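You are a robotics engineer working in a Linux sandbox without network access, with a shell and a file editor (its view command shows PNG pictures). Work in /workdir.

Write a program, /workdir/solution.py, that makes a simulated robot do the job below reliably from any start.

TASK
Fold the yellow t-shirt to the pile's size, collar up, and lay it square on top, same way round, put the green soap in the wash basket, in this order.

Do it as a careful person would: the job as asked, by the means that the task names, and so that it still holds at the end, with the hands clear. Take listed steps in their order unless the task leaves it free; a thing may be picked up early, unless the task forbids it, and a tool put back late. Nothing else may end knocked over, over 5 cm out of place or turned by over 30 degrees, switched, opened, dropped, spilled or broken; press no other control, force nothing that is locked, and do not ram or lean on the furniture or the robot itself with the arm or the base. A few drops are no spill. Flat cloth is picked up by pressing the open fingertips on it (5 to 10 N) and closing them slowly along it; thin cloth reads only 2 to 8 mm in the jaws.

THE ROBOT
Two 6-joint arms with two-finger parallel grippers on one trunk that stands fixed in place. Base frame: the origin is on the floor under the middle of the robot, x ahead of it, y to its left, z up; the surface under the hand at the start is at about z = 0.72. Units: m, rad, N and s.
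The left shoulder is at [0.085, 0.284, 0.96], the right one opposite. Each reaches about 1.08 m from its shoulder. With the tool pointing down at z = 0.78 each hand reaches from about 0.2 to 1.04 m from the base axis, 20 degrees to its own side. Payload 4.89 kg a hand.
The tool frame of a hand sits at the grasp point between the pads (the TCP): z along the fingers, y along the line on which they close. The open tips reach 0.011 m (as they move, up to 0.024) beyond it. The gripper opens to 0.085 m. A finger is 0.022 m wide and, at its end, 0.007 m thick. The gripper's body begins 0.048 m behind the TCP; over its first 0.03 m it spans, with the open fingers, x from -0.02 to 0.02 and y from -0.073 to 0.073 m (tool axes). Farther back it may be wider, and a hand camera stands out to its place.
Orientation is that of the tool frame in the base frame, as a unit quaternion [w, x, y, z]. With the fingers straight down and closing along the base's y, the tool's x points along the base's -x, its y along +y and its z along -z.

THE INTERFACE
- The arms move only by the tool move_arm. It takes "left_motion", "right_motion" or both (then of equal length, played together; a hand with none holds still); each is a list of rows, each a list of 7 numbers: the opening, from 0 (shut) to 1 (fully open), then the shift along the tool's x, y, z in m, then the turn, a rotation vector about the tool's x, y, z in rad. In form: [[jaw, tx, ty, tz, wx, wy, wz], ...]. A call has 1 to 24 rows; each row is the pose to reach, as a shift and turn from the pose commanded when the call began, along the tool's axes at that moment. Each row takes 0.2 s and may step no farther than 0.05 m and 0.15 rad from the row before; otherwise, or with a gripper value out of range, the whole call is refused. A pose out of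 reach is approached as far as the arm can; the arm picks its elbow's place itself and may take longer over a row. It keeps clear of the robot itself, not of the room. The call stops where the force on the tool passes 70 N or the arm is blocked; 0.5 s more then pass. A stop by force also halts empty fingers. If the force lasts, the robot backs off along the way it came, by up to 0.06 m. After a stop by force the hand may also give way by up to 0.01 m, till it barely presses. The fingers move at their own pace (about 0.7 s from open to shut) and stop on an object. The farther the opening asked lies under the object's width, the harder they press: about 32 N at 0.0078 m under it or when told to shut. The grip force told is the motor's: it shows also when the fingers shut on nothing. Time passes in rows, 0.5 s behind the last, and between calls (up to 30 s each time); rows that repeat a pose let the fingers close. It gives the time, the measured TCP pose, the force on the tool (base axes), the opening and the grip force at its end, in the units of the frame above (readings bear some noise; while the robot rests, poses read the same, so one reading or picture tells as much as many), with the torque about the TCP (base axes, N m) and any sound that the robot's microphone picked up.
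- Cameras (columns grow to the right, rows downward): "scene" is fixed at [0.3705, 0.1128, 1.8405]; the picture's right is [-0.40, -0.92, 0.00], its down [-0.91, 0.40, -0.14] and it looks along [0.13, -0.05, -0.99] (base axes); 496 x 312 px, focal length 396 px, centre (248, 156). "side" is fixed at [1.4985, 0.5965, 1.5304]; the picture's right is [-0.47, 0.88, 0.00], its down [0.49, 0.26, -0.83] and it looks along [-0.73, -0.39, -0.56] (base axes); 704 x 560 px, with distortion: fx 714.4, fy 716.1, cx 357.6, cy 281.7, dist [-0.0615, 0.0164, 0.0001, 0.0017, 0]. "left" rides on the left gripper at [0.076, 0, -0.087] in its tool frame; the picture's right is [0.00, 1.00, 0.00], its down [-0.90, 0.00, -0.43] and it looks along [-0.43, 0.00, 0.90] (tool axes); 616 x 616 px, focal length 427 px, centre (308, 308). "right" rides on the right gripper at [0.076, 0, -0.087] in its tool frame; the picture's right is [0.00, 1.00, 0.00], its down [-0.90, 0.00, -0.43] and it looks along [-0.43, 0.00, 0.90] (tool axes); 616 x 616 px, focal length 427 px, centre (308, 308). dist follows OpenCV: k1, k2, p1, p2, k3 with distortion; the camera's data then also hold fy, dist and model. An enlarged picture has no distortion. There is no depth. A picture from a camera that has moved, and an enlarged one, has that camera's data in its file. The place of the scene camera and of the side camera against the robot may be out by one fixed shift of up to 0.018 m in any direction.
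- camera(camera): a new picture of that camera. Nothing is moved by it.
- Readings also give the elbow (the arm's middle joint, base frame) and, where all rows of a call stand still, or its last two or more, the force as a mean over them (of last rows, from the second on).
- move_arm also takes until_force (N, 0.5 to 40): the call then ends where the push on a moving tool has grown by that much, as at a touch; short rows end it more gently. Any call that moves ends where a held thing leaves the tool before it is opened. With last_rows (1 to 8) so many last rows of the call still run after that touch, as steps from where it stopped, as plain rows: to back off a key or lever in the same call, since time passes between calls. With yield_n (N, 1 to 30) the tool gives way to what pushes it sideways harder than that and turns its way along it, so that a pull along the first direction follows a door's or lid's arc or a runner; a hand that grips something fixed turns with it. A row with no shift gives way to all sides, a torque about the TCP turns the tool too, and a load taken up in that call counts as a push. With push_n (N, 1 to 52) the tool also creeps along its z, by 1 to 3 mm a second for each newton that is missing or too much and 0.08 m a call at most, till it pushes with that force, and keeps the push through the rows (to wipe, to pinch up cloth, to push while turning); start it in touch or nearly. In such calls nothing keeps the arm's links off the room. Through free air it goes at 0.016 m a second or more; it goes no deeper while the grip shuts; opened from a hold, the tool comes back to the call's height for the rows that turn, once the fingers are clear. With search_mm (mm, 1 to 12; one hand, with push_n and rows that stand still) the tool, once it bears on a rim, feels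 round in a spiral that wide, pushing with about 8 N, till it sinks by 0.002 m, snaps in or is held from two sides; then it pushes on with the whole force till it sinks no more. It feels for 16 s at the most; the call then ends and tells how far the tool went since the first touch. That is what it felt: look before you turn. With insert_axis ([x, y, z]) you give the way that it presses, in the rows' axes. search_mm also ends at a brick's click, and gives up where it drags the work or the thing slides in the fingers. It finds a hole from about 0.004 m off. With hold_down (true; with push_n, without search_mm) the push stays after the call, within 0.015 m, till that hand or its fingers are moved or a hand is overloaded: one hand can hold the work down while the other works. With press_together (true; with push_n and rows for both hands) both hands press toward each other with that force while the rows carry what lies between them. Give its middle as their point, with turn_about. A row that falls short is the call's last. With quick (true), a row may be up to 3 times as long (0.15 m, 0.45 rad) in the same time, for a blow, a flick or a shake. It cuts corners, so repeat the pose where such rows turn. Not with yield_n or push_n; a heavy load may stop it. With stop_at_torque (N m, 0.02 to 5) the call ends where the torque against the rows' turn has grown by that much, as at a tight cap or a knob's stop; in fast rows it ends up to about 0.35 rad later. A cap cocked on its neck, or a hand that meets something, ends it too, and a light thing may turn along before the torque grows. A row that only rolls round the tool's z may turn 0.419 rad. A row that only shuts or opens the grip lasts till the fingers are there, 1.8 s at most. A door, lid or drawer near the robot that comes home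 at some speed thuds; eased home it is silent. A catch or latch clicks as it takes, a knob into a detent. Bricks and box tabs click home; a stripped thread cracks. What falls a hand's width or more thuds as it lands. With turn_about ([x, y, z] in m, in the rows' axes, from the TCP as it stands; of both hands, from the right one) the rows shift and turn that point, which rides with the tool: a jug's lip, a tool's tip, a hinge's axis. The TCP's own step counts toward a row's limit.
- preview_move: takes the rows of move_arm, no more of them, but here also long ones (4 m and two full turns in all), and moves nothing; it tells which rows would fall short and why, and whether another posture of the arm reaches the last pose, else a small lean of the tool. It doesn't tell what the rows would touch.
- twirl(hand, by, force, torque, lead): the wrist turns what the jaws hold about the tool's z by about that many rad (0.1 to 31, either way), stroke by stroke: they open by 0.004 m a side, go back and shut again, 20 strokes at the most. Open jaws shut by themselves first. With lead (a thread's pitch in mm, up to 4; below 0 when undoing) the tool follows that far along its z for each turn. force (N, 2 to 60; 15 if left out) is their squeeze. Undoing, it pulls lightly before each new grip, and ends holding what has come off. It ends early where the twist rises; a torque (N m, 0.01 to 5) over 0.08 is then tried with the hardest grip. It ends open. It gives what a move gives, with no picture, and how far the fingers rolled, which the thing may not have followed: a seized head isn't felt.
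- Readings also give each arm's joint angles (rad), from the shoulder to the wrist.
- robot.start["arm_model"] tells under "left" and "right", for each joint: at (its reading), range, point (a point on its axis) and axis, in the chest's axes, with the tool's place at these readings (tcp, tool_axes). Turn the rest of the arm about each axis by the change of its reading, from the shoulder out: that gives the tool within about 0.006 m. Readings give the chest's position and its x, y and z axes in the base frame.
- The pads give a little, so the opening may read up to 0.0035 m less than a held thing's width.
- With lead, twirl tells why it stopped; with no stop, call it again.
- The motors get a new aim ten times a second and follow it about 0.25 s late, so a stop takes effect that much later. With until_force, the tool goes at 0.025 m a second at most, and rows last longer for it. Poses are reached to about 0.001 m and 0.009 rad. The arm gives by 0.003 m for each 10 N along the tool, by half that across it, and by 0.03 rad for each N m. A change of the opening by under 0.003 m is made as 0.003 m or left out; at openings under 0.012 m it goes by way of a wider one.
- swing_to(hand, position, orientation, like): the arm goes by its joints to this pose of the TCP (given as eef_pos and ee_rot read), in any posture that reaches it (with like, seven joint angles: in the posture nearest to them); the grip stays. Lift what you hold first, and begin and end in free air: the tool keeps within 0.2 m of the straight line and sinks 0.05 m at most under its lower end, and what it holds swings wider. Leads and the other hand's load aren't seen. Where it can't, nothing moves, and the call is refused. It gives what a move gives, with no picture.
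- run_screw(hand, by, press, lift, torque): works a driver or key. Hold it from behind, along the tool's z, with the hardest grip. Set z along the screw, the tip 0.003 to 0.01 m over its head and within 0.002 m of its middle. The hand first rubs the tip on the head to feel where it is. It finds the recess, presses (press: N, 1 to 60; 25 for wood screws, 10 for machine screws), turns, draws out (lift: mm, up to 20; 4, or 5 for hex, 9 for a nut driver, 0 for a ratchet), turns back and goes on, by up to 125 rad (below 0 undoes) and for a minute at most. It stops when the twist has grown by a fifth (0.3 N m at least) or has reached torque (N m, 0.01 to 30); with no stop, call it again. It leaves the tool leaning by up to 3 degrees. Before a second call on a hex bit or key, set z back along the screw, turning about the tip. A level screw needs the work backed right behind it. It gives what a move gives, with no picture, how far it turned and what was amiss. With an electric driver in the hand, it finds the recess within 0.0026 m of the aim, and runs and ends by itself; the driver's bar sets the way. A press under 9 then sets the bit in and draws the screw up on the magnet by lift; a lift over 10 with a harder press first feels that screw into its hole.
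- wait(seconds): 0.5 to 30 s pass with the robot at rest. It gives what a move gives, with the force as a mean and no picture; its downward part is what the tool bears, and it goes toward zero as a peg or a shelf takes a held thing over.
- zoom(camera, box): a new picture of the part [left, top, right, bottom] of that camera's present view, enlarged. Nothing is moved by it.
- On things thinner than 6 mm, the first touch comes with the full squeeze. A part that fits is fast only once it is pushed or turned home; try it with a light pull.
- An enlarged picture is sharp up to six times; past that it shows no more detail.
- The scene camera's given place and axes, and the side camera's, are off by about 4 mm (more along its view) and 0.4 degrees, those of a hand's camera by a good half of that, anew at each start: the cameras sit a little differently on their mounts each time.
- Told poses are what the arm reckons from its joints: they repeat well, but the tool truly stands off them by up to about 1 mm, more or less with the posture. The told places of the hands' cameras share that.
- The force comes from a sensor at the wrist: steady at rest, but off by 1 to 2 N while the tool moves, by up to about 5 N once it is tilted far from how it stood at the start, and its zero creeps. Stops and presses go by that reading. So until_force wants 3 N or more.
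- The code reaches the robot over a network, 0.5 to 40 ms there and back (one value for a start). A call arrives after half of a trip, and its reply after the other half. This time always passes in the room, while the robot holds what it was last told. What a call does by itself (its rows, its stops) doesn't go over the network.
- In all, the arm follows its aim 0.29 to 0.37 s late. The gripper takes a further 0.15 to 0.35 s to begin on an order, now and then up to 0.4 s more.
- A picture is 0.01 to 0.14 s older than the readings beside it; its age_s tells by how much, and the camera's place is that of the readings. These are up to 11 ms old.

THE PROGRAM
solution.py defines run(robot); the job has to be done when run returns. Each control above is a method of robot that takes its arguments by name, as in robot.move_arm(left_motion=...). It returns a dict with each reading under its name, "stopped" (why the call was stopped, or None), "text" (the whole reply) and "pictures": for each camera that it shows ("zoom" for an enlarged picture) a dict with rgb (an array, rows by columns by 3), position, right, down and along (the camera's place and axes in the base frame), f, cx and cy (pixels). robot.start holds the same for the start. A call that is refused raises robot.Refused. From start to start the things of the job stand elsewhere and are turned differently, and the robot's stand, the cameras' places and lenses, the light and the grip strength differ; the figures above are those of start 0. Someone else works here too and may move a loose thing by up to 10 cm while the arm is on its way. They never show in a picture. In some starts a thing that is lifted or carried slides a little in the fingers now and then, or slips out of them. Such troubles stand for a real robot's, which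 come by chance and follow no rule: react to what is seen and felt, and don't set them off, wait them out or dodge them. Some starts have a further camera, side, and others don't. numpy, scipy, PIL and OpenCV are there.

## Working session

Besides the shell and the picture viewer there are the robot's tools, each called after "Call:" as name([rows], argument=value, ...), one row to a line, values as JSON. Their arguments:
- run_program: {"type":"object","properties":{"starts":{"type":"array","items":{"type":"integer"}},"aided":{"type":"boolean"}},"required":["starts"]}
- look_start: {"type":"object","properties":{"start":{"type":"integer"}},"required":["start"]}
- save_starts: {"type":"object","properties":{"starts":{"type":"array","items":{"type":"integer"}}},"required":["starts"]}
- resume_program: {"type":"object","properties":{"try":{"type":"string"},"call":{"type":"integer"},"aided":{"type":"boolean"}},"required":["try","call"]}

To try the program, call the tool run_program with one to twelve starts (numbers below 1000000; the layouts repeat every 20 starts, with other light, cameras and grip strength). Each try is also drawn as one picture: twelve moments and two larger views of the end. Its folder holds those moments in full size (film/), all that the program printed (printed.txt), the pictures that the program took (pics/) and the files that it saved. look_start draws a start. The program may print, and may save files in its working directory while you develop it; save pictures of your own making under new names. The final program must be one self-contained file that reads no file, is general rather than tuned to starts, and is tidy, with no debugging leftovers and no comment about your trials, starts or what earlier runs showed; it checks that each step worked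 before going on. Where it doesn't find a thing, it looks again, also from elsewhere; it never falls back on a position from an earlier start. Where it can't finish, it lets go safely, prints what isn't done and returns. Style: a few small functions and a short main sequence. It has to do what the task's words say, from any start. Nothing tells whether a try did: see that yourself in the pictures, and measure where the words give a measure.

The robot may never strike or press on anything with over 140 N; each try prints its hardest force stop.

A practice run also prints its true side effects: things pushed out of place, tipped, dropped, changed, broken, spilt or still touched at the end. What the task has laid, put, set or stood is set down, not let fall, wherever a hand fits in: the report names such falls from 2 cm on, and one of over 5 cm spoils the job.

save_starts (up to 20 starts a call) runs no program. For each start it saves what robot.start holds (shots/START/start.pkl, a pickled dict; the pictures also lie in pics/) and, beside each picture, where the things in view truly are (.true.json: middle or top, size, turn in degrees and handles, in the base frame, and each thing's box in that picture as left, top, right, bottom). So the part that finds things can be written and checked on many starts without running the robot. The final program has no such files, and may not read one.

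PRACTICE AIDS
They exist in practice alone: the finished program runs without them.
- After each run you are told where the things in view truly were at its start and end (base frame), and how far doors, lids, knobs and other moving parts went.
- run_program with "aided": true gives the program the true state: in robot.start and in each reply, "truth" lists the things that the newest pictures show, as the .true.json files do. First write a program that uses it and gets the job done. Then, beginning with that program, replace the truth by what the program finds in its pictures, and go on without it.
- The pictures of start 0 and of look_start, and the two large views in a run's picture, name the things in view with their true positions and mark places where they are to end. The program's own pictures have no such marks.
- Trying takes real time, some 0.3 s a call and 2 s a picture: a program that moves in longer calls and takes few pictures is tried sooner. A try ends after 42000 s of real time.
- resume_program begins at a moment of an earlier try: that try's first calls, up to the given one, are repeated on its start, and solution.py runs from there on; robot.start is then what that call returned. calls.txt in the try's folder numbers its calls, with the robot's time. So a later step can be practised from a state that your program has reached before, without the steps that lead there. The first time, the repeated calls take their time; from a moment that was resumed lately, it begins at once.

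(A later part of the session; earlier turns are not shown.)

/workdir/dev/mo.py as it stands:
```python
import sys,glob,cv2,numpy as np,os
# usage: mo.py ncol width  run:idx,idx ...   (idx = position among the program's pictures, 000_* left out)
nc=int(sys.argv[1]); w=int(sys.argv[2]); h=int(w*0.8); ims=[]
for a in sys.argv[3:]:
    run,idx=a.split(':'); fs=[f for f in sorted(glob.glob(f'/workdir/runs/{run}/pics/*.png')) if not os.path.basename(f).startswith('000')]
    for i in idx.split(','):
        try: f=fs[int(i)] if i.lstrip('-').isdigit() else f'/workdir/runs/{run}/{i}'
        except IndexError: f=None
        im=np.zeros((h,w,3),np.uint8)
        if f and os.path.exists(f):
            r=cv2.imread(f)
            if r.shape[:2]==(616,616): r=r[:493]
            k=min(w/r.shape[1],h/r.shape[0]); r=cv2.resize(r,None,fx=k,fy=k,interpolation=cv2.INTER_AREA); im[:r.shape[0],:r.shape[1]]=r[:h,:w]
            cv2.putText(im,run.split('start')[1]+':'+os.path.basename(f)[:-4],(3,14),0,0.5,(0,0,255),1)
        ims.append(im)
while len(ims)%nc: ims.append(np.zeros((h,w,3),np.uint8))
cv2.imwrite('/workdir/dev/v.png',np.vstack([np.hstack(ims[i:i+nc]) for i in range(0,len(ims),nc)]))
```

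Call:
run_program(starts=[18,38,58,78,98,118,138,158,178,198,218,238], aided=true)

```text
start 18: the program ran to its end; ended at 131 s after 54 calls; force stops 0; side effects: none; picture: runs/006_start18/film.png
truly, at the start (base frame, m): yellow t-shirt middle [0.551, 0.03, 0.722], its own corners (two of the hem, then the upper outer ends) [[0.32, 0.197, 0.722], [0.32, -0.136, 0.722], [0.666, -0.222, 0.723], [0.666, 0.282, 0.723]], the middle of its top edge [0.754, 0.03, 0.722], 100% lying open; green soap middle [0.754, -0.318, 0.738], turned -105.0 degrees; wash basket top [0.64, 0.43, 0.726], turned -90.0 degrees; wash basket middle [0.64, 0.43, 0.75], turned -90.0 degrees; folded yellow t-shirt middle [0.448, -0.385, 0.751], turned -85.0 degrees; folded yellow t-shirt middle [0.461, -0.389, 0.73], turned -88.0 degrees
truly, at the end (base frame, m): yellow t-shirt middle [0.461, -0.327, 0.771], its own corners (two of the hem, then the upper outer ends) [[0.507, -0.277, 0.755], [0.594, -0.271, 0.74], [0.449, -0.478, 0.772], [0.495, -0.31, 0.767]], the middle of its top edge [0.45, -0.335, 0.789], 30% lying open; green soap middle [0.754, -0.318, 0.738], turned -105.0 degrees; wash basket top [0.64, 0.43, 0.726], turned -90.0 degrees; folded yellow t-shirt middle [0.448, -0.385, 0.751], turned -85.0 degrees; folded yellow t-shirt middle [0.461, -0.389, 0.73], turned -88.0 degrees; wash basket middle [0.64, 0.43, 0.75], turned -90.0 degrees

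start 38: the program crashed; ended at 45 s after 24 calls; force stops 0; side effects: none; picture: runs/006_start38/film.png
truly, at the start (base frame, m): yellow t-shirt middle [0.551, 0.03, 0.722], its own corners (two of the hem, then the upper outer ends) [[0.32, 0.197, 0.722], [0.32, -0.136, 0.722], [0.666, -0.222, 0.723], [0.666, 0.282, 0.723]], the middle of its top edge [0.754, 0.03, 0.722], 100% lying open; green soap middle [0.754, -0.318, 0.738], turned -105.0 degrees; wash basket top [0.64, 0.43, 0.726], turned -90.0 degrees; folded yellow t-shirt middle [0.448, -0.385, 0.751], turned -85.0 degrees; wash basket middle [0.64, 0.43, 0.75], turned -90.0 degrees; folded yellow t-shirt middle [0.461, -0.389, 0.73], turned -88.0 degrees
truly, at the end (base frame, m): yellow t-shirt middle [0.534, -0.083, 0.732], its own corners (two of the hem, then the upper outer ends) [[0.525, -0.173, 0.738], [0.763, -0.136, 0.736], [0.458, -0.139, 0.748], [0.345, 0.027, 0.721]], the middle of its top edge [0.399, -0.138, 0.738], 44% lying open; green soap middle [0.754, -0.318, 0.738], turned -105.0 degrees; wash basket top [0.64, 0.43, 0.726], turned -90.0 degrees; folded yellow t-shirt middle [0.448, -0.385, 0.751], turned -85.0 degrees; folded yellow t-shirt middle [0.461, -0.389, 0.73], turned -88.0 degrees
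Traceback (most recent call last):
  File "solution.py", line 248, in run
    over(b,H,-1,c[1],c[2],c[1][1]+0.1665-w/2)
    ~~~~^^^^^^^^^^^^^^^^^^^^^^^^^^^^^^^^^^^^^
  File "solution.py", line 185, in over
    b.go(seq(*[P(f,0.016,t=0.3*f) for f in np.linspace(0.1,1,12)]),step=0.04); log(b,'down'); b.zoom_at('side',H(-0.22,0,0.02),0.28)
    ~~~~^^^^^^^^^^^^^^^^^^^^^^^^^^^^^^^^^^^^^^^^^^^^^^^^^^^^^^^^^^^^^^^^^^^^^
  File "solution.py", line 45, in go
    return s.play(tracks,**kw)
           ~~~~~~^^^^^^^^^^^^^
  File "solution.py", line 25, in play
    s.last=s.r.move_arm(**args,**kw)
           ~~~~~~~~~~~~^^^^^^^^^^^^^
Refused: row 1 steps farther than a row can; nothing moved

start 58: the program ran to its end; ended at 118 s after 53 calls; force stops 0; side effects: none; picture: runs/006_start58/film.png
truly, at the start (base frame, m): yellow t-shirt middle [0.551, 0.03, 0.722], its own corners (two of the hem, then the upper outer ends) [[0.32, 0.197, 0.722], [0.32, -0.136, 0.722], [0.666, -0.222, 0.723], [0.666, 0.282, 0.723]], the middle of its top edge [0.754, 0.03, 0.722], 100% lying open; green soap middle [0.754, -0.318, 0.738], turned -105.0 degrees; wash basket top [0.64, 0.43, 0.726], turned -90.0 degrees; wash basket middle [0.64, 0.43, 0.75], turned -90.0 degrees; folded yellow t-shirt middle [0.448, -0.385, 0.751], turned -85.0 degrees; folded yellow t-shirt middle [0.461, -0.389, 0.73], turned -88.0 degrees
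truly, at the end (base frame, m): yellow t-shirt middle [0.439, -0.383, 0.77], its own corners (two of the hem, then the upper outer ends) [[0.522, -0.289, 0.733], [0.546, -0.442, 0.798], [0.408, -0.433, 0.774], [0.429, -0.211, 0.721]], the middle of its top edge [0.524, -0.394, 0.766], 33% lying open; green soap middle [0.754, -0.318, 0.738], turned -105.0 degrees; wash basket top [0.64, 0.43, 0.726], turned -90.0 degrees; folded yellow t-shirt middle [0.448, -0.385, 0.751], turned -85.0 degrees; folded yellow t-shirt middle [0.461, -0.389, 0.73], turned -88.0 degrees; wash basket middle [0.64, 0.43, 0.75], turned -90.0 degrees

start 78: the program ran to its end; ended at 131 s after 54 calls; force stops 0; side effects: none; picture: runs/006_start78/film.png
truly, at the start (base frame, m): yellow t-shirt middle [0.551, 0.03, 0.722], its own corners (two of the hem, then the upper outer ends) [[0.32, 0.197, 0.722], [0.32, -0.136, 0.722], [0.666, -0.222, 0.723], [0.666, 0.282, 0.723]], the middle of its top edge [0.754, 0.03, 0.722], 100% lying open; green soap middle [0.754, -0.318, 0.738], turned -105.0 degrees; wash basket top [0.64, 0.43, 0.726], turned -90.0 degrees; wash basket middle [0.64, 0.43, 0.75], turned -90.0 degrees; folded yellow t-shirt middle [0.448, -0.385, 0.751], turned -85.0 degrees; folded yellow t-shirt middle [0.461, -0.389, 0.73], turned -88.0 degrees
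truly, at the end (base frame, m): yellow t-shirt middle [0.436, -0.396, 0.779], its own corners (two of the hem, then the upper outer ends) [[0.526, -0.329, 0.769], [0.538, -0.458, 0.772], [0.423, -0.462, 0.794], [0.442, -0.334, 0.774]], the middle of its top edge [0.533, -0.404, 0.78], 24% lying open; green soap middle [0.754, -0.318, 0.738], turned -105.0 degrees; wash basket top [0.64, 0.43, 0.726], turned -90.0 degrees; folded yellow t-shirt middle [0.448, -0.385, 0.751], turned -85.0 degrees; folded yellow t-shirt middle [0.461, -0.389, 0.73], turned -88.0 degrees; wash basket middle [0.64, 0.43, 0.75], turned -90.0 degrees

start 98: the program crashed; ended at 33 s after 16 calls; force stops 0; side effects: shirt is still touched; picture: runs/006_start98/film.png
truly, at the start (base frame, m): yellow t-shirt middle [0.551, 0.03, 0.722], its own corners (two of the hem, then the upper outer ends) [[0.32, 0.197, 0.722], [0.32, -0.136, 0.722], [0.666, -0.222, 0.723], [0.666, 0.282, 0.723]], the middle of its top edge [0.754, 0.03, 0.722], 100% lying open; green soap middle [0.754, -0.318, 0.738], turned -105.0 degrees; wash basket top [0.64, 0.43, 0.726], turned -90.0 degrees; wash basket middle [0.64, 0.43, 0.75], turned -90.0 degrees; folded yellow t-shirt middle [0.448, -0.385, 0.751], turned -85.0 degrees; folded yellow t-shirt middle [0.461, -0.389, 0.73], turned -88.0 degrees
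truly, at the end (base frame, m): yellow t-shirt middle [0.603, -0.079, 0.737], its own corners (two of the hem, then the upper outer ends) [[0.555, 0.008, 0.725], [0.691, -0.174, 0.728], [0.465, -0.113, 0.721], [0.752, -0.119, 0.744]], the middle of its top edge [0.517, -0.147, 0.728], 35% lying open; green soap middle [0.754, -0.318, 0.738], turned -105.0 degrees; wash basket top [0.64, 0.43, 0.726], turned -90.0 degrees; folded yellow t-shirt middle [0.448, -0.385, 0.751], turned -85.0 degrees; folded yellow t-shirt middle [0.461, -0.389, 0.73], turned -88.0 degrees
Traceback (most recent call last):
  File "solution.py", line 246, in run
    over(b,H,1,c[0],c[3],w/2)
    ~~~~^^^^^^^^^^^^^^^^^^^^^
  File "solution.py", line 185, in over
    b.go(seq(*[P(f,0.016,t=0.3*f) for f in np.linspace(0.1,1,12)]),step=0.04); log(b,'down'); b.zoom_at('side',H(-0.22,0,0.02),0.28)
    ~~~~^^^^^^^^^^^^^^^^^^^^^^^^^^^^^^^^^^^^^^^^^^^^^^^^^^^^^^^^^^^^^^^^^^^^^
  File "solution.py", line 45, in go
    return s.play(tracks,**kw)
           ~~~~~~^^^^^^^^^^^^^
  File "solution.py", line 25, in play
    s.last=s.r.move_arm(**args,**kw)
           ~~~~~~~~~~~~^^^^^^^^^^^^^
Refused: row 1 steps farther than a row can; nothing moved

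start 118: the program ran to its end; ended at 121 s after 53 calls; force stops 0; side effects: none; picture: runs/006_start118/film.png
truly, at the start (base frame, m): yellow t-shirt middle [0.551, 0.03, 0.722], its own corners (two of the hem, then the upper outer ends) [[0.32, 0.197, 0.722], [0.32, -0.136, 0.722], [0.666, -0.222, 0.723], [0.666, 0.282, 0.723]], the middle of its top edge [0.754, 0.03, 0.722], 100% lying open; green soap middle [0.754, -0.318, 0.738], turned -105.0 degrees; wash basket top [0.64, 0.43, 0.726], turned -90.0 degrees; wash basket middle [0.64, 0.43, 0.75], turned -90.0 degrees; folded yellow t-shirt middle [0.448, -0.385, 0.751], turned -85.0 degrees; folded yellow t-shirt middle [0.461, -0.389, 0.73], turned -88.0 degrees
truly, at the end (base frame, m): yellow t-shirt middle [0.456, -0.364, 0.77], its own corners (two of the hem, then the upper outer ends) [[0.479, -0.295, 0.729], [0.529, -0.484, 0.75], [0.474, -0.39, 0.773], [0.513, -0.224, 0.721]], the middle of its top edge [0.459, -0.374, 0.783], 29% lying open; green soap middle [0.754, -0.318, 0.738], turned -105.0 degrees; wash basket top [0.64, 0.43, 0.726], turned -90.0 degrees; folded yellow t-shirt middle [0.448, -0.385, 0.751], turned -85.0 degrees; folded yellow t-shirt middle [0.461, -0.389, 0.73], turned -88.0 degrees; wash basket middle [0.64, 0.43, 0.75], turned -90.0 degrees

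start 138: the program ran to its end; ended at 127 s after 51 calls; force stops 0; side effects: none; picture: runs/006_start138/film.png
truly, at the start (base frame, m): yellow t-shirt middle [0.551, 0.03, 0.722], its own corners (two of the hem, then the upper outer ends) [[0.32, 0.197, 0.722], [0.32, -0.136, 0.722], [0.666, -0.222, 0.723], [0.666, 0.282, 0.723]], the middle of its top edge [0.754, 0.03, 0.722], 100% lying open; green soap middle [0.754, -0.318, 0.738], turned -105.0 degrees; wash basket top [0.64, 0.43, 0.726], turned -90.0 degrees; wash basket middle [0.64, 0.43, 0.75], turned -90.0 degrees; folded yellow t-shirt middle [0.448, -0.385, 0.751], turned -85.0 degrees; folded yellow t-shirt middle [0.461, -0.389, 0.73], turned -88.0 degrees
truly, at the end (base frame, m): yellow t-shirt middle [0.44, -0.377, 0.77], its own corners (two of the hem, then the upper outer ends) [[0.504, -0.22, 0.722], [0.495, -0.487, 0.755], [0.44, -0.366, 0.766], [0.451, -0.269, 0.726]], the middle of its top edge [0.543, -0.409, 0.77], 32% lying open; green soap middle [0.754, -0.318, 0.738], turned -105.0 degrees; wash basket top [0.64, 0.43, 0.726], turned -90.0 degrees; folded yellow t-shirt middle [0.448, -0.385, 0.751], turned -85.0 degrees; folded yellow t-shirt middle [0.461, -0.389, 0.73], turned -88.0 degrees; wash basket middle [0.64, 0.43, 0.75], turned -90.0 degrees

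start 158: the program ran to its end; ended at 132 s after 52 calls; force stops 0; side effects: none; picture: runs/006_start158/film.png
truly, at the start (base frame, m): yellow t-shirt middle [0.551, 0.03, 0.722], its own corners (two of the hem, then the upper outer ends) [[0.32, 0.197, 0.722], [0.32, -0.136, 0.722], [0.666, -0.222, 0.723], [0.666, 0.282, 0.723]], the middle of its top edge [0.754, 0.03, 0.722], 100% lying open; green soap middle [0.754, -0.318, 0.738], turned -105.0 degrees; wash basket top [0.64, 0.43, 0.726], turned -90.0 degrees; wash basket middle [0.64, 0.43, 0.75], turned -90.0 degrees; folded yellow t-shirt middle [0.448, -0.385, 0.751], turned -85.0 degrees; folded yellow t-shirt middle [0.461, -0.389, 0.73], turned -88.0 degrees
truly, at the end (base frame, m): yellow t-shirt middle [0.448, -0.394, 0.779], its own corners (two of the hem, then the upper outer ends) [[0.489, -0.283, 0.757], [0.46, -0.509, 0.788], [0.41, -0.418, 0.78], [0.517, -0.292, 0.763]], the middle of its top edge [0.452, -0.422, 0.804], 25% lying open; green soap middle [0.754, -0.318, 0.738], turned -105.0 degrees; wash basket top [0.64, 0.43, 0.726], turned -90.0 degrees; folded yellow t-shirt middle [0.448, -0.385, 0.751], turned -85.0 degrees; folded yellow t-shirt middle [0.461, -0.389, 0.73], turned -88.0 degrees; wash basket middle [0.64, 0.43, 0.75], turned -90.0 degrees

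start 178: the program ran to its end; ended at 131 s after 51 calls; force stops 0; side effects: none; picture: runs/006_start178/film.png
truly, at the start (base frame, m): yellow t-shirt middle [0.551, 0.03, 0.722], its own corners (two of the hem, then the upper outer ends) [[0.32, 0.197, 0.722], [0.32, -0.136, 0.722], [0.666, -0.222, 0.723], [0.666, 0.282, 0.723]], the middle of its top edge [0.754, 0.03, 0.722], 100% lying open; green soap middle [0.754, -0.318, 0.738], turned -105.0 degrees; wash basket top [0.64, 0.43, 0.726], turned -90.0 degrees; wash basket middle [0.64, 0.43, 0.75], turned -90.0 degrees; folded yellow t-shirt middle [0.448, -0.385, 0.751], turned -85.0 degrees; folded yellow t-shirt middle [0.461, -0.389, 0.73], turned -88.0 degrees
truly, at the end (base frame, m): yellow t-shirt middle [0.475, -0.29, 0.761], its own corners (two of the hem, then the upper outer ends) [[0.374, -0.209, 0.725], [0.426, -0.347, 0.763], [0.452, -0.291, 0.76], [0.49, -0.087, 0.726]], the middle of its top edge [0.536, -0.249, 0.721], 40% lying open; green soap middle [0.754, -0.318, 0.738], turned -105.0 degrees; wash basket top [0.64, 0.43, 0.726], turned -90.0 degrees; folded yellow t-shirt middle [0.448, -0.385, 0.751], turned -85.0 degrees; folded yellow t-shirt middle [0.461, -0.389, 0.73], turned -88.0 degrees; wash basket middle [0.64, 0.43, 0.75], turned -90.0 degrees

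start 198: the program ran to its end; ended at 113 s after 39 calls; force stops 0; side effects: none; picture: runs/006_start198/film.png
truly, at the start (base frame, m): yellow t-shirt middle [0.551, 0.03, 0.722], its own corners (two of the hem, then the upper outer ends) [[0.32, 0.197, 0.722], [0.32, -0.136, 0.722], [0.666, -0.222, 0.723], [0.666, 0.282, 0.723]], the middle of its top edge [0.754, 0.03, 0.722], 100% lying open; green soap middle [0.754, -0.318, 0.738], turned -105.0 degrees; wash basket top [0.64, 0.43, 0.726], turned -90.0 degrees; wash basket middle [0.64, 0.43, 0.75], turned -90.0 degrees; folded yellow t-shirt middle [0.448, -0.385, 0.751], turned -85.0 degrees; folded yellow t-shirt middle [0.461, -0.389, 0.73], turned -88.0 degrees
truly, at the end (base frame, m): yellow t-shirt middle [0.437, -0.389, 0.779], its own corners (two of the hem, then the upper outer ends) [[0.507, -0.315, 0.767], [0.483, -0.436, 0.782], [0.493, -0.364, 0.778], [0.488, -0.385, 0.773]], the middle of its top edge [0.551, -0.374, 0.763], 29% lying open; green soap middle [0.754, -0.318, 0.738], turned -105.0 degrees; wash basket top [0.64, 0.43, 0.726], turned -90.0 degrees; folded yellow t-shirt middle [0.448, -0.385, 0.751], turned -85.0 degrees; folded yellow t-shirt middle [0.461, -0.389, 0.73], turned -88.0 degrees; wash basket middle [0.64, 0.43, 0.75], turned -90.0 degrees

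start 218: the program ran to its end; ended at 99 s after 36 calls; force stops 0; side effects: none; picture: runs/006_start218/film.png
truly, at the start (base frame, m): yellow t-shirt middle [0.551, 0.03, 0.722], its own corners (two of the hem, then the upper outer ends) [[0.32, 0.197, 0.722], [0.32, -0.136, 0.722], [0.666, -0.222, 0.723], [0.666, 0.282, 0.723]], the middle of its top edge [0.754, 0.03, 0.722], 100% lying open; green soap middle [0.754, -0.318, 0.738], turned -105.0 degrees; wash basket top [0.64, 0.43, 0.726], turned -90.0 degrees; wash basket middle [0.64, 0.43, 0.75], turned -90.0 degrees; folded yellow t-shirt middle [0.448, -0.385, 0.751], turned -85.0 degrees; folded yellow t-shirt middle [0.461, -0.389, 0.73], turned -88.0 degrees
truly, at the end (base frame, m): yellow t-shirt middle [0.433, -0.396, 0.782], its own corners (two of the hem, then the upper outer ends) [[0.504, -0.34, 0.763], [0.482, -0.389, 0.763], [0.483, -0.365, 0.774], [0.479, -0.446, 0.777]], the middle of its top edge [0.557, -0.383, 0.763], 25% lying open; green soap middle [0.754, -0.318, 0.738], turned -105.0 degrees; wash basket top [0.64, 0.43, 0.726], turned -90.0 degrees; folded yellow t-shirt middle [0.448, -0.385, 0.751], turned -85.0 degrees; folded yellow t-shirt middle [0.461, -0.389, 0.73], turned -88.0 degrees; wash basket middle [0.64, 0.43, 0.75], turned -90.0 degrees

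start 238: the program ran to its end; ended at 108 s after 39 calls; force stops 0; side effects: none; picture: runs/006_start238/film.png
truly, at the start (base frame, m): yellow t-shirt middle [0.551, 0.03, 0.722], its own corners (two of the hem, then the upper outer ends) [[0.32, 0.197, 0.722], [0.32, -0.136, 0.722], [0.666, -0.222, 0.723], [0.666, 0.282, 0.723]], the middle of its top edge [0.754, 0.03, 0.722], 100% lying open; green soap middle [0.754, -0.318, 0.738], turned -105.0 degrees; wash basket top [0.64, 0.43, 0.726], turned -90.0 degrees; wash basket middle [0.64, 0.43, 0.75], turned -90.0 degrees; folded yellow t-shirt middle [0.448, -0.385, 0.751], turned -85.0 degrees; folded yellow t-shirt middle [0.461, -0.389, 0.73], turned -88.0 degrees
truly, at the end (base frame, m): yellow t-shirt middle [0.451, -0.371, 0.779], its own corners (two of the hem, then the upper outer ends) [[0.477, -0.226, 0.722], [0.55, -0.337, 0.773], [0.493, -0.36, 0.781], [0.499, -0.424, 0.775]], the middle of its top edge [0.524, -0.376, 0.764], 25% lying open; green soap middle [0.754, -0.318, 0.738], turned -105.0 degrees; wash basket top [0.64, 0.43, 0.726], turned -90.0 degrees; folded yellow t-shirt middle [0.448, -0.385, 0.751], turned -85.0 degrees; folded yellow t-shirt middle [0.461, -0.389, 0.73], turned -88.0 degrees; wash basket middle [0.64, 0.43, 0.75], turned -90.0 degrees
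```

```bash
cd /workdir; for n in 18 38 58 78 98 118 138 158 178 198 218 238; do echo "== $n"; grep -E '^(stop|pinch|## mask)' runs/006_start$n/log.txt | sed -E 's/p=\[[^]]*\] F=\[[^]]*\]//g'; done; ls runs/006_start78/pics | grep png
```

```text
== 18
pinched w=467 t=11.9 | l  o=0.0048 g=8 | r  o=0.0048 g=10
pinched w=1548 t=42.1 | l  o=0.0036 g=5 | r  o=0.0032 g=5
pinched w=2330 t=61.0 | l  o=0.0032 g=11 | r  o=0.0008 g=38
## mask u -390 48 [(-110, 100), (-137, 100), (-116, 105), (-138, 109)]
pinched w=3127 t=83.9 | l  o=0.0048 g=5 | r  o=0.0048 g=9
## mask u -157 35 [(-131, 103), (-172, 105), (-164, 106), (-144, 115)]
pinched w=3937 t=104.2 | l  o=0.0556 g=0 | r  o=0.0015 g=38
pinched w=4721 t=116.8 | l  o=0.0080 g=16 | r  o=0.0015 g=38
== 38
pinched w=451 t=11.6 | l  o=0.0016 g=2 | r  o=0.0036 g=34
pinched w=1552 t=36.9 | l  o=0.0000 g=27 | r  o=0.0000 g=28
stopped: stopped in row 1 (left hand): the arm was blocked (arm near the other arm); the commanded pose is now the measured one
pinched w=1590 t=43.9 | l  o=0.0000 g=27 | r  o=0.0000 g=27
== 58
pinched w=480 t=11.5 | l  o=0.0048 g=7 | r  o=0.0048 g=8
pinched w=1291 t=36.7 | l  o=0.0031 g=43 | r  o=0.0017 g=43
pinched w=1947 t=51.7 | l  o=0.0017 g=43 | r  o=0.0017 g=43
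## mask u -389 47 [(-93, 96), (-96, 100), (-95, 103), (-125, 108)]
pinched w=2781 t=74.3 | l  o=0.0071 g=16 | r  o=0.0048 g=7
## mask u -391 -174 [(-115, 117), (-99, 111), (-95, 110), (-98, 110)]
pinched w=3714 t=99.9 | l  o=0.0337 g=0 | r  o=0.0095 g=42
== 78
pinched w=521 t=12.1 | l  o=0.0044 g=8 | r  o=0.0040 g=34
pinched w=2052 t=40.1 | l  o=0.0044 g=8 | r  o=0.0032 g=5
pinched w=2884 t=60.0 | l  o=0.0036 g=4 | r  o=0.0016 g=34
## mask u -392 48 [(-81, 89), (-84, 93), (-83, 96), (-114, 99)]
pinched w=4099 t=87.1 | l  o=0.0044 g=4 | r  o=0.0036 g=6
## mask u -172 50 [(-88, 97), (-91, 100), (-106, 101), (-114, 99)]
pinched w=4877 t=106.1 | l  o=0.0652 g=0 | r  o=0.0108 g=34
pinched w=5502 t=114.9 | l  o=0.0072 g=30 | r  o=0.0096 g=30
== 98
pinched w=214 t=7.4 | l  o=0.0000 g=29 | r  o=0.0016 g=36
pinched w=959 t=30.1 | l  o=0.0028 g=36 | r  o=0.0000 g=26
== 118
pinched w=500 t=10.9 | l  o=0.0040 g=3 | r  o=0.0040 g=3
pinched w=1477 t=35.1 | l  o=0.0024 g=21 | r  o=0.0048 g=22
pinched w=2273 t=54.7 | l  o=0.0020 g=21 | r  o=0.0044 g=3
## mask u -342 29 [(-96, 103), (-102, 105), (-108, 109), (-117, 112)]
pinched w=3061 t=77.4 | l  o=0.0060 g=5 | r  o=0.0068 g=7
## mask u -329 -142 [(-125, 117), (-116, 113), (-115, 112), (-112, 110)]
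pinched w=3987 t=102.7 | l  o=0.0340 g=0 | r  o=0.0088 g=21
== 138
pinched w=502 t=12.8 | l  o=0.0047 g=8 | r  o=0.0045 g=14
pinched w=2264 t=44.3 | l  o=0.0027 g=45 | r  o=0.0025 g=7
pinched w=2971 t=64.5 | l  o=0.0027 g=5 | r  o=0.0025 g=6
## mask u -389 48 [(-88, 98), (-94, 99), (-98, 101), (-140, 102)]
pinched w=4133 t=92.7 | l  o=0.0020 g=45 | r  o=0.0045 g=5
## mask u -169 37 [(-103, 100), (-104, 102), (-126, 103), (-130, 108)]
pinched w=4897 t=112.2 | l  o=0.0340 g=0 | r  o=0.0073 g=38
== 158
pinched w=496 t=11.6 | l  o=0.0017 g=24 | r  o=0.0045 g=6
pinched w=1511 t=41.1 | l  o=0.0025 g=25 | r  o=0.0053 g=4
pinched w=2415 t=64.4 | l  o=0.0031 g=3 | r  o=0.0036 g=5
## mask u -391 32 [(-6, 167), (-13, 183), (-21, 168), (-47, 157)]
pinched w=3303 t=86.4 | l  o=0.0053 g=4 | r  o=0.0028 g=25
## mask u -166 13 [(-51, 152), (-62, 157), (-75, 157), (-69, 155)]
pinched w=5151 t=117.5 | l  o=0.0076 g=13 | r  o=0.0084 g=25
== 178
pinched w=454 t=11.3 | l  o=0.0000 g=33 | r  o=0.0000 g=33
pinched w=767 t=35.9 | l  o=0.0000 g=33 | r  o=0.0000 g=34
pinched w=1021 t=49.9 | l  o=0.0000 g=33 | r  o=0.0000 g=32
## mask u 10 104 [(-161, 149), (-162, 151), (-162, 153), (-162, 156)]
pinched w=2821 t=90.3 | l  o=0.0019 g=41 | r  o=0.0019 g=41
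## mask u -1 313 [(-155, 156), (-158, 160), (-159, 145), (-196, 174)]
pinched w=3820 t=115.3 | l  o=0.0338 g=0 | r  o=0.0065 g=12
== 198
pinched w=611 t=13.2 | l  o=0.0041 g=10 | r  o=0.0014 g=37
pinched w=1455 t=34.7 | l  o=0.0024 g=37 | r  o=0.0044 g=5
## mask u 10 455 [(-80, 96), (-70, 100), (-69, 102), (-77, 106)]
pinched w=2434 t=61.3 | l  o=0.0037 g=37 | r  o=0.0041 g=13
## mask u 195 441 [(-79, 108), (-84, 121), (-85, 133), (-81, 133)]
pinched w=3651 t=86.7 | l  o=0.0547 g=0 | r  o=0.0075 g=16
pinched w=4486 t=98.8 | l  o=0.0085 g=17 | r  o=0.0068 g=14
== 218
pinched w=506 t=11.1 | l  o=0.0040 g=7 | r  o=0.0016 g=5
stopped: stopped in row 21 (right hand): the held thing left the tool; the commanded pose is now the measured one
pinched w=1271 t=32.5 | l  o=0.0036 g=4 | r  o=0.0036 g=9
## mask u 14 456 [(-76, 78), (-72, 88), (-73, 93), (-81, 101)]
pinched w=2536 t=60.4 | l  o=0.0076 g=20 | r  o=0.0052 g=7
## mask u 196 434 [(-73, 99), (-67, 103), (-72, 107), (-71, 111)]
pinched w=3871 t=85.2 | l  o=0.0344 g=0 | r  o=0.0084 g=20
== 238
pinched w=519 t=11.7 | l  o=0.0040 g=11 | r  o=0.0008 g=1
pinched w=1447 t=32.6 | l  o=0.0000 g=6 | r  o=0.0040 g=12
## mask u 102 485 [(-98, 92), (-80, 102), (-47, 73), (-88, 97)]
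pinched w=2544 t=58.0 | l  o=0.0045 g=34 | r  o=0.0053 g=35
## mask u 221 519 [(-98, 128), (-46, 79), (-55, 102), (-63, 98)]
pinched w=3548 t=78.9 | l  o=0.0648 g=0 | r  o=0.0085 g=34
pinched w=4664 t=92.6 | l  o=0.0075 g=10 | r  o=0.0075 g=32
000_left.png
000_right.png
000_scene.png
000_side.png
005_zoom.png
008_zoom.png
014_zoom.png
015_scene.png
020_zoom.png
024_zoom.png
025_scene.png
030_zoom.png
036_right.png
037_zoom.png
042_zoom.png
048_right.png
049_zoom.png
053_right.png
057_left.png
061_zoom.png
063_zoom.png
068_zoom.png
069_right.png
```

```bash
cd /workdir; python dev/mo.py 4 400 006_start18:-1 006_start58:-1 006_start78:-1 006_start118:-1 006_start138:-1 006_start158:-1 006_start178:-1 006_start198:-1 006_start218:-1 006_start238:-1
```

```text
(no output)
```

View /workdir/dev/v.png

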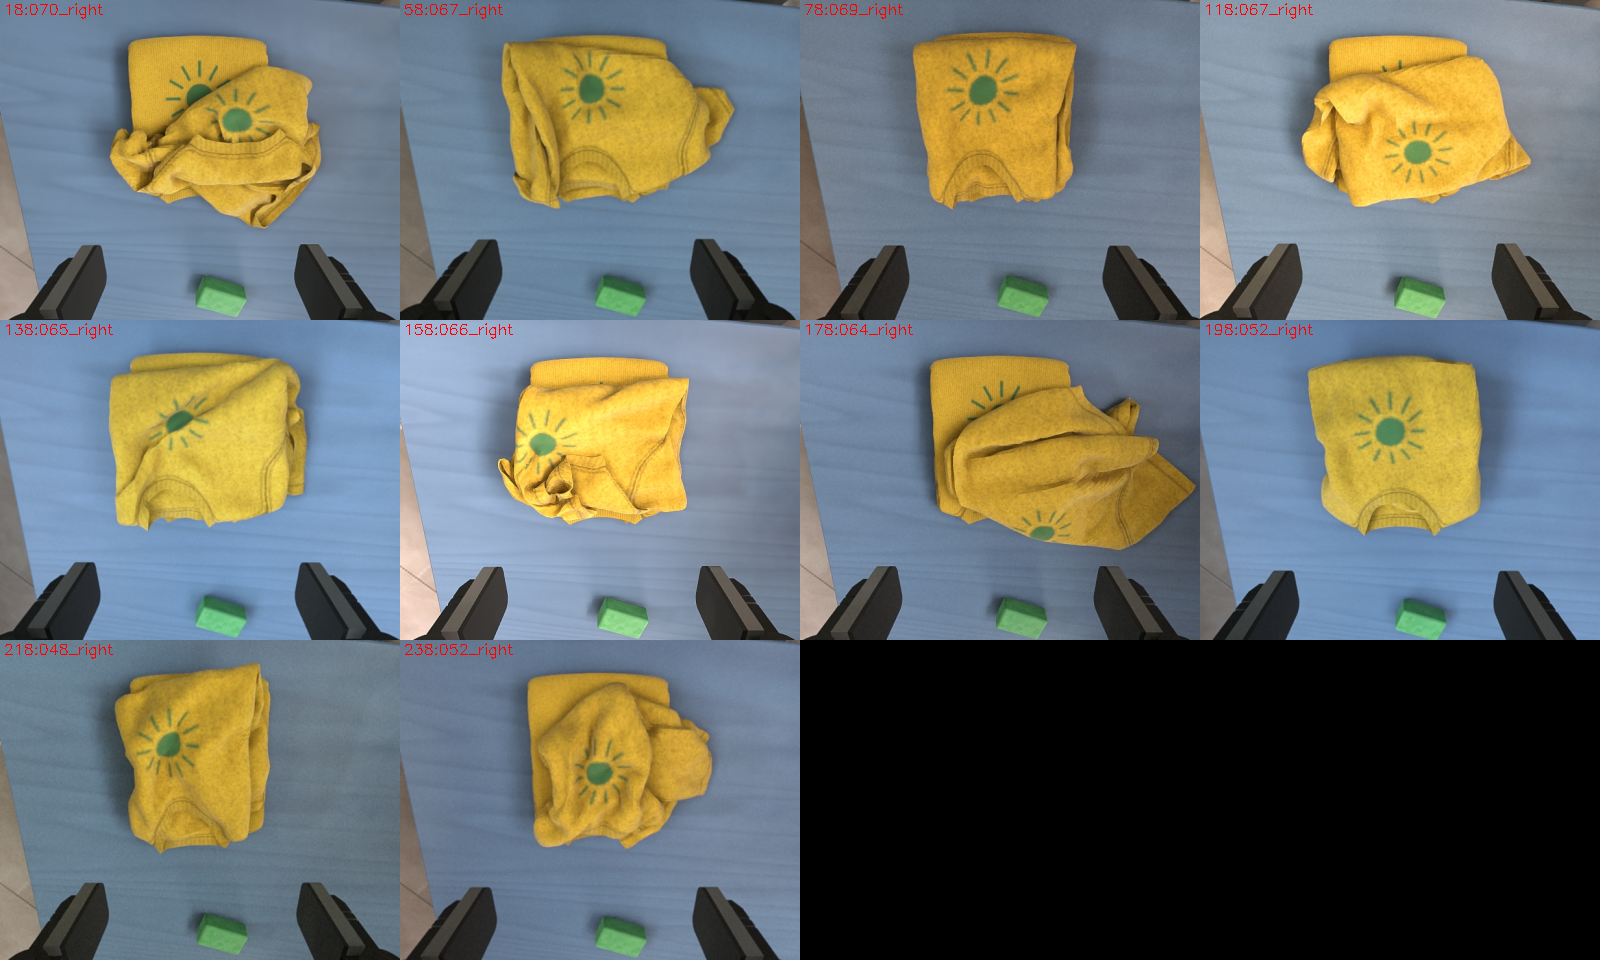

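```bash
cd /workdir; python dev/mo.py 4 400 006_start198:0,1,2,3,4,5,6,7,8,9,10 006_start218:0,2,3,4,5; cp dev/v.png dev/v1.png; python dev/mo.py 4 400 006_start78:0,1,2,4,5,7,8,9,10,11,12,13,14,15,16,17; grep '^##' runs/006_start198/log.txt runs/006_start218/log.txt runs/006_start78/log.txt
```

```text
runs/006_start198/log.txt:## strip outline [[426, 106, 13], [7, 87, 2], [14, -81, 2], [426, -76, 13]] own [[30, 19, 2], [29, -12, 2], [361, 41, 5], [329, -20, 1]] neck [[439, 19, 2]] top 0.759 0.51
runs/006_start198/log.txt:## mask u 10 455 [(-80, 96), (-70, 100), (-69, 102), (-77, 106)]
runs/006_start198/log.txt:## packet outline [[385, 140, 7], [204, 100, 21], [206, -72, 32], [405, -82, 5]] own [[373, 82, 3], [350, -26, 3], [366, 42, 22], [350, 12, 13]] neck [[429, 34, 4]] top 0.768 0.32
runs/006_start198/log.txt:## mask u 195 441 [(-79, 108), (-84, 121), (-85, 133), (-81, 133)]
runs/006_start198/log.txt:## end outline [[74, 112, 46], [-104, 80, 53], [-96, -103, 53], [78, -103, 41]] own [[65, 65, 47], [30, -54, 62], [47, 17, 58], [40, -3, 53]] neck [[104, 2, 43]] top 0.81 0.29
runs/006_start218/log.txt:## strip outline [[428, 98, 11], [13, 70, 2], [22, -78, 10], [432, -83, 7]] own [[27, 2, 2], [37, 10, 8], [379, 32, 5], [356, -50, 1]] neck [[443, 11, 2]] top 0.758 0.48
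runs/006_start218/log.txt:## mask u 14 456 [(-76, 78), (-72, 88), (-73, 93), (-81, 101)]
runs/006_start218/log.txt:## packet outline [[395, 111, 9], [204, 90, 24], [211, -76, 8], [416, -73, 13]] own [[353, 13, 2], [335, 14, 3], [355, 46, 10], [338, -30, 15]] neck [[423, 24, 2]] top 0.771 0.27
runs/006_start218/log.txt:## mask u 196 434 [(-73, 99), (-67, 103), (-72, 107), (-71, 111)]
runs/006_start218/log.txt:## end outline [[87, 64, 66], [-116, 60, 75], [-82, -98, 42], [95, -95, 43]] own [[60, 40, 43], [34, -7, 43], [37, 17, 54], [26, -63, 57]] neck [[109, -8, 43]] top 0.818 0.25
runs/006_start78/log.txt:## flip outline [[490, 166, 9], [177, 251, 4], [173, -248, 6], [486, -166, 12]] own [[469, 164, 11], [465, -160, 15], [165, -240, 8], [169, 244, 6]] neck [[83, 3, 2]] top 0.74 0.98
runs/006_start78/log.txt:## flap1 outline [[27, 103, 15], [-372, 92, 5], [-292, -241, 9], [27, -156, 11]] own [[18, 46, 24], [6, -150, 16], [-292, -241, 9], [-284, 63, 29]] neck [[-380, 2, 2]] top 0.762 0.76
runs/006_start78/log.txt:## strip outline [[-371, 83, 4], [-390, -63, 2], [29, -113, 9], [28, 94, 15]] own [[23, 37, 18], [17, -77, 25], [-271, -26, 28], [-290, 66, 16]] neck [[-377, -8, 2]] top 0.761 0.52
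runs/006_start78/log.txt:## mask u -392 48 [(-81, 89), (-84, 93), (-83, 96), (-114, 99)]
runs/006_start78/log.txt:## packet outline [[-165, 91, 17], [-169, -87, 17], [27, -117, 4], [20, 94, 13]] own [[24, 39, 8], [28, -82, 12], [-97, -67, 19], [-64, 59, 9]] neck [[28, -24, 13]] top 0.761 0.27
runs/006_start78/log.txt:## mask u -172 50 [(-88, 97), (-91, 100), (-106, 101), (-114, 99)]
runs/006_start78/log.txt:## end outline [[84, 72, 43], [-98, 80, 58], [-98, -97, 50], [83, -95, 67]] own [[83, 49, 49], [83, -81, 52], [-32, -75, 74], [-2, 51, 54]] neck [[83, -26, 60]] top 0.807 0.24
```

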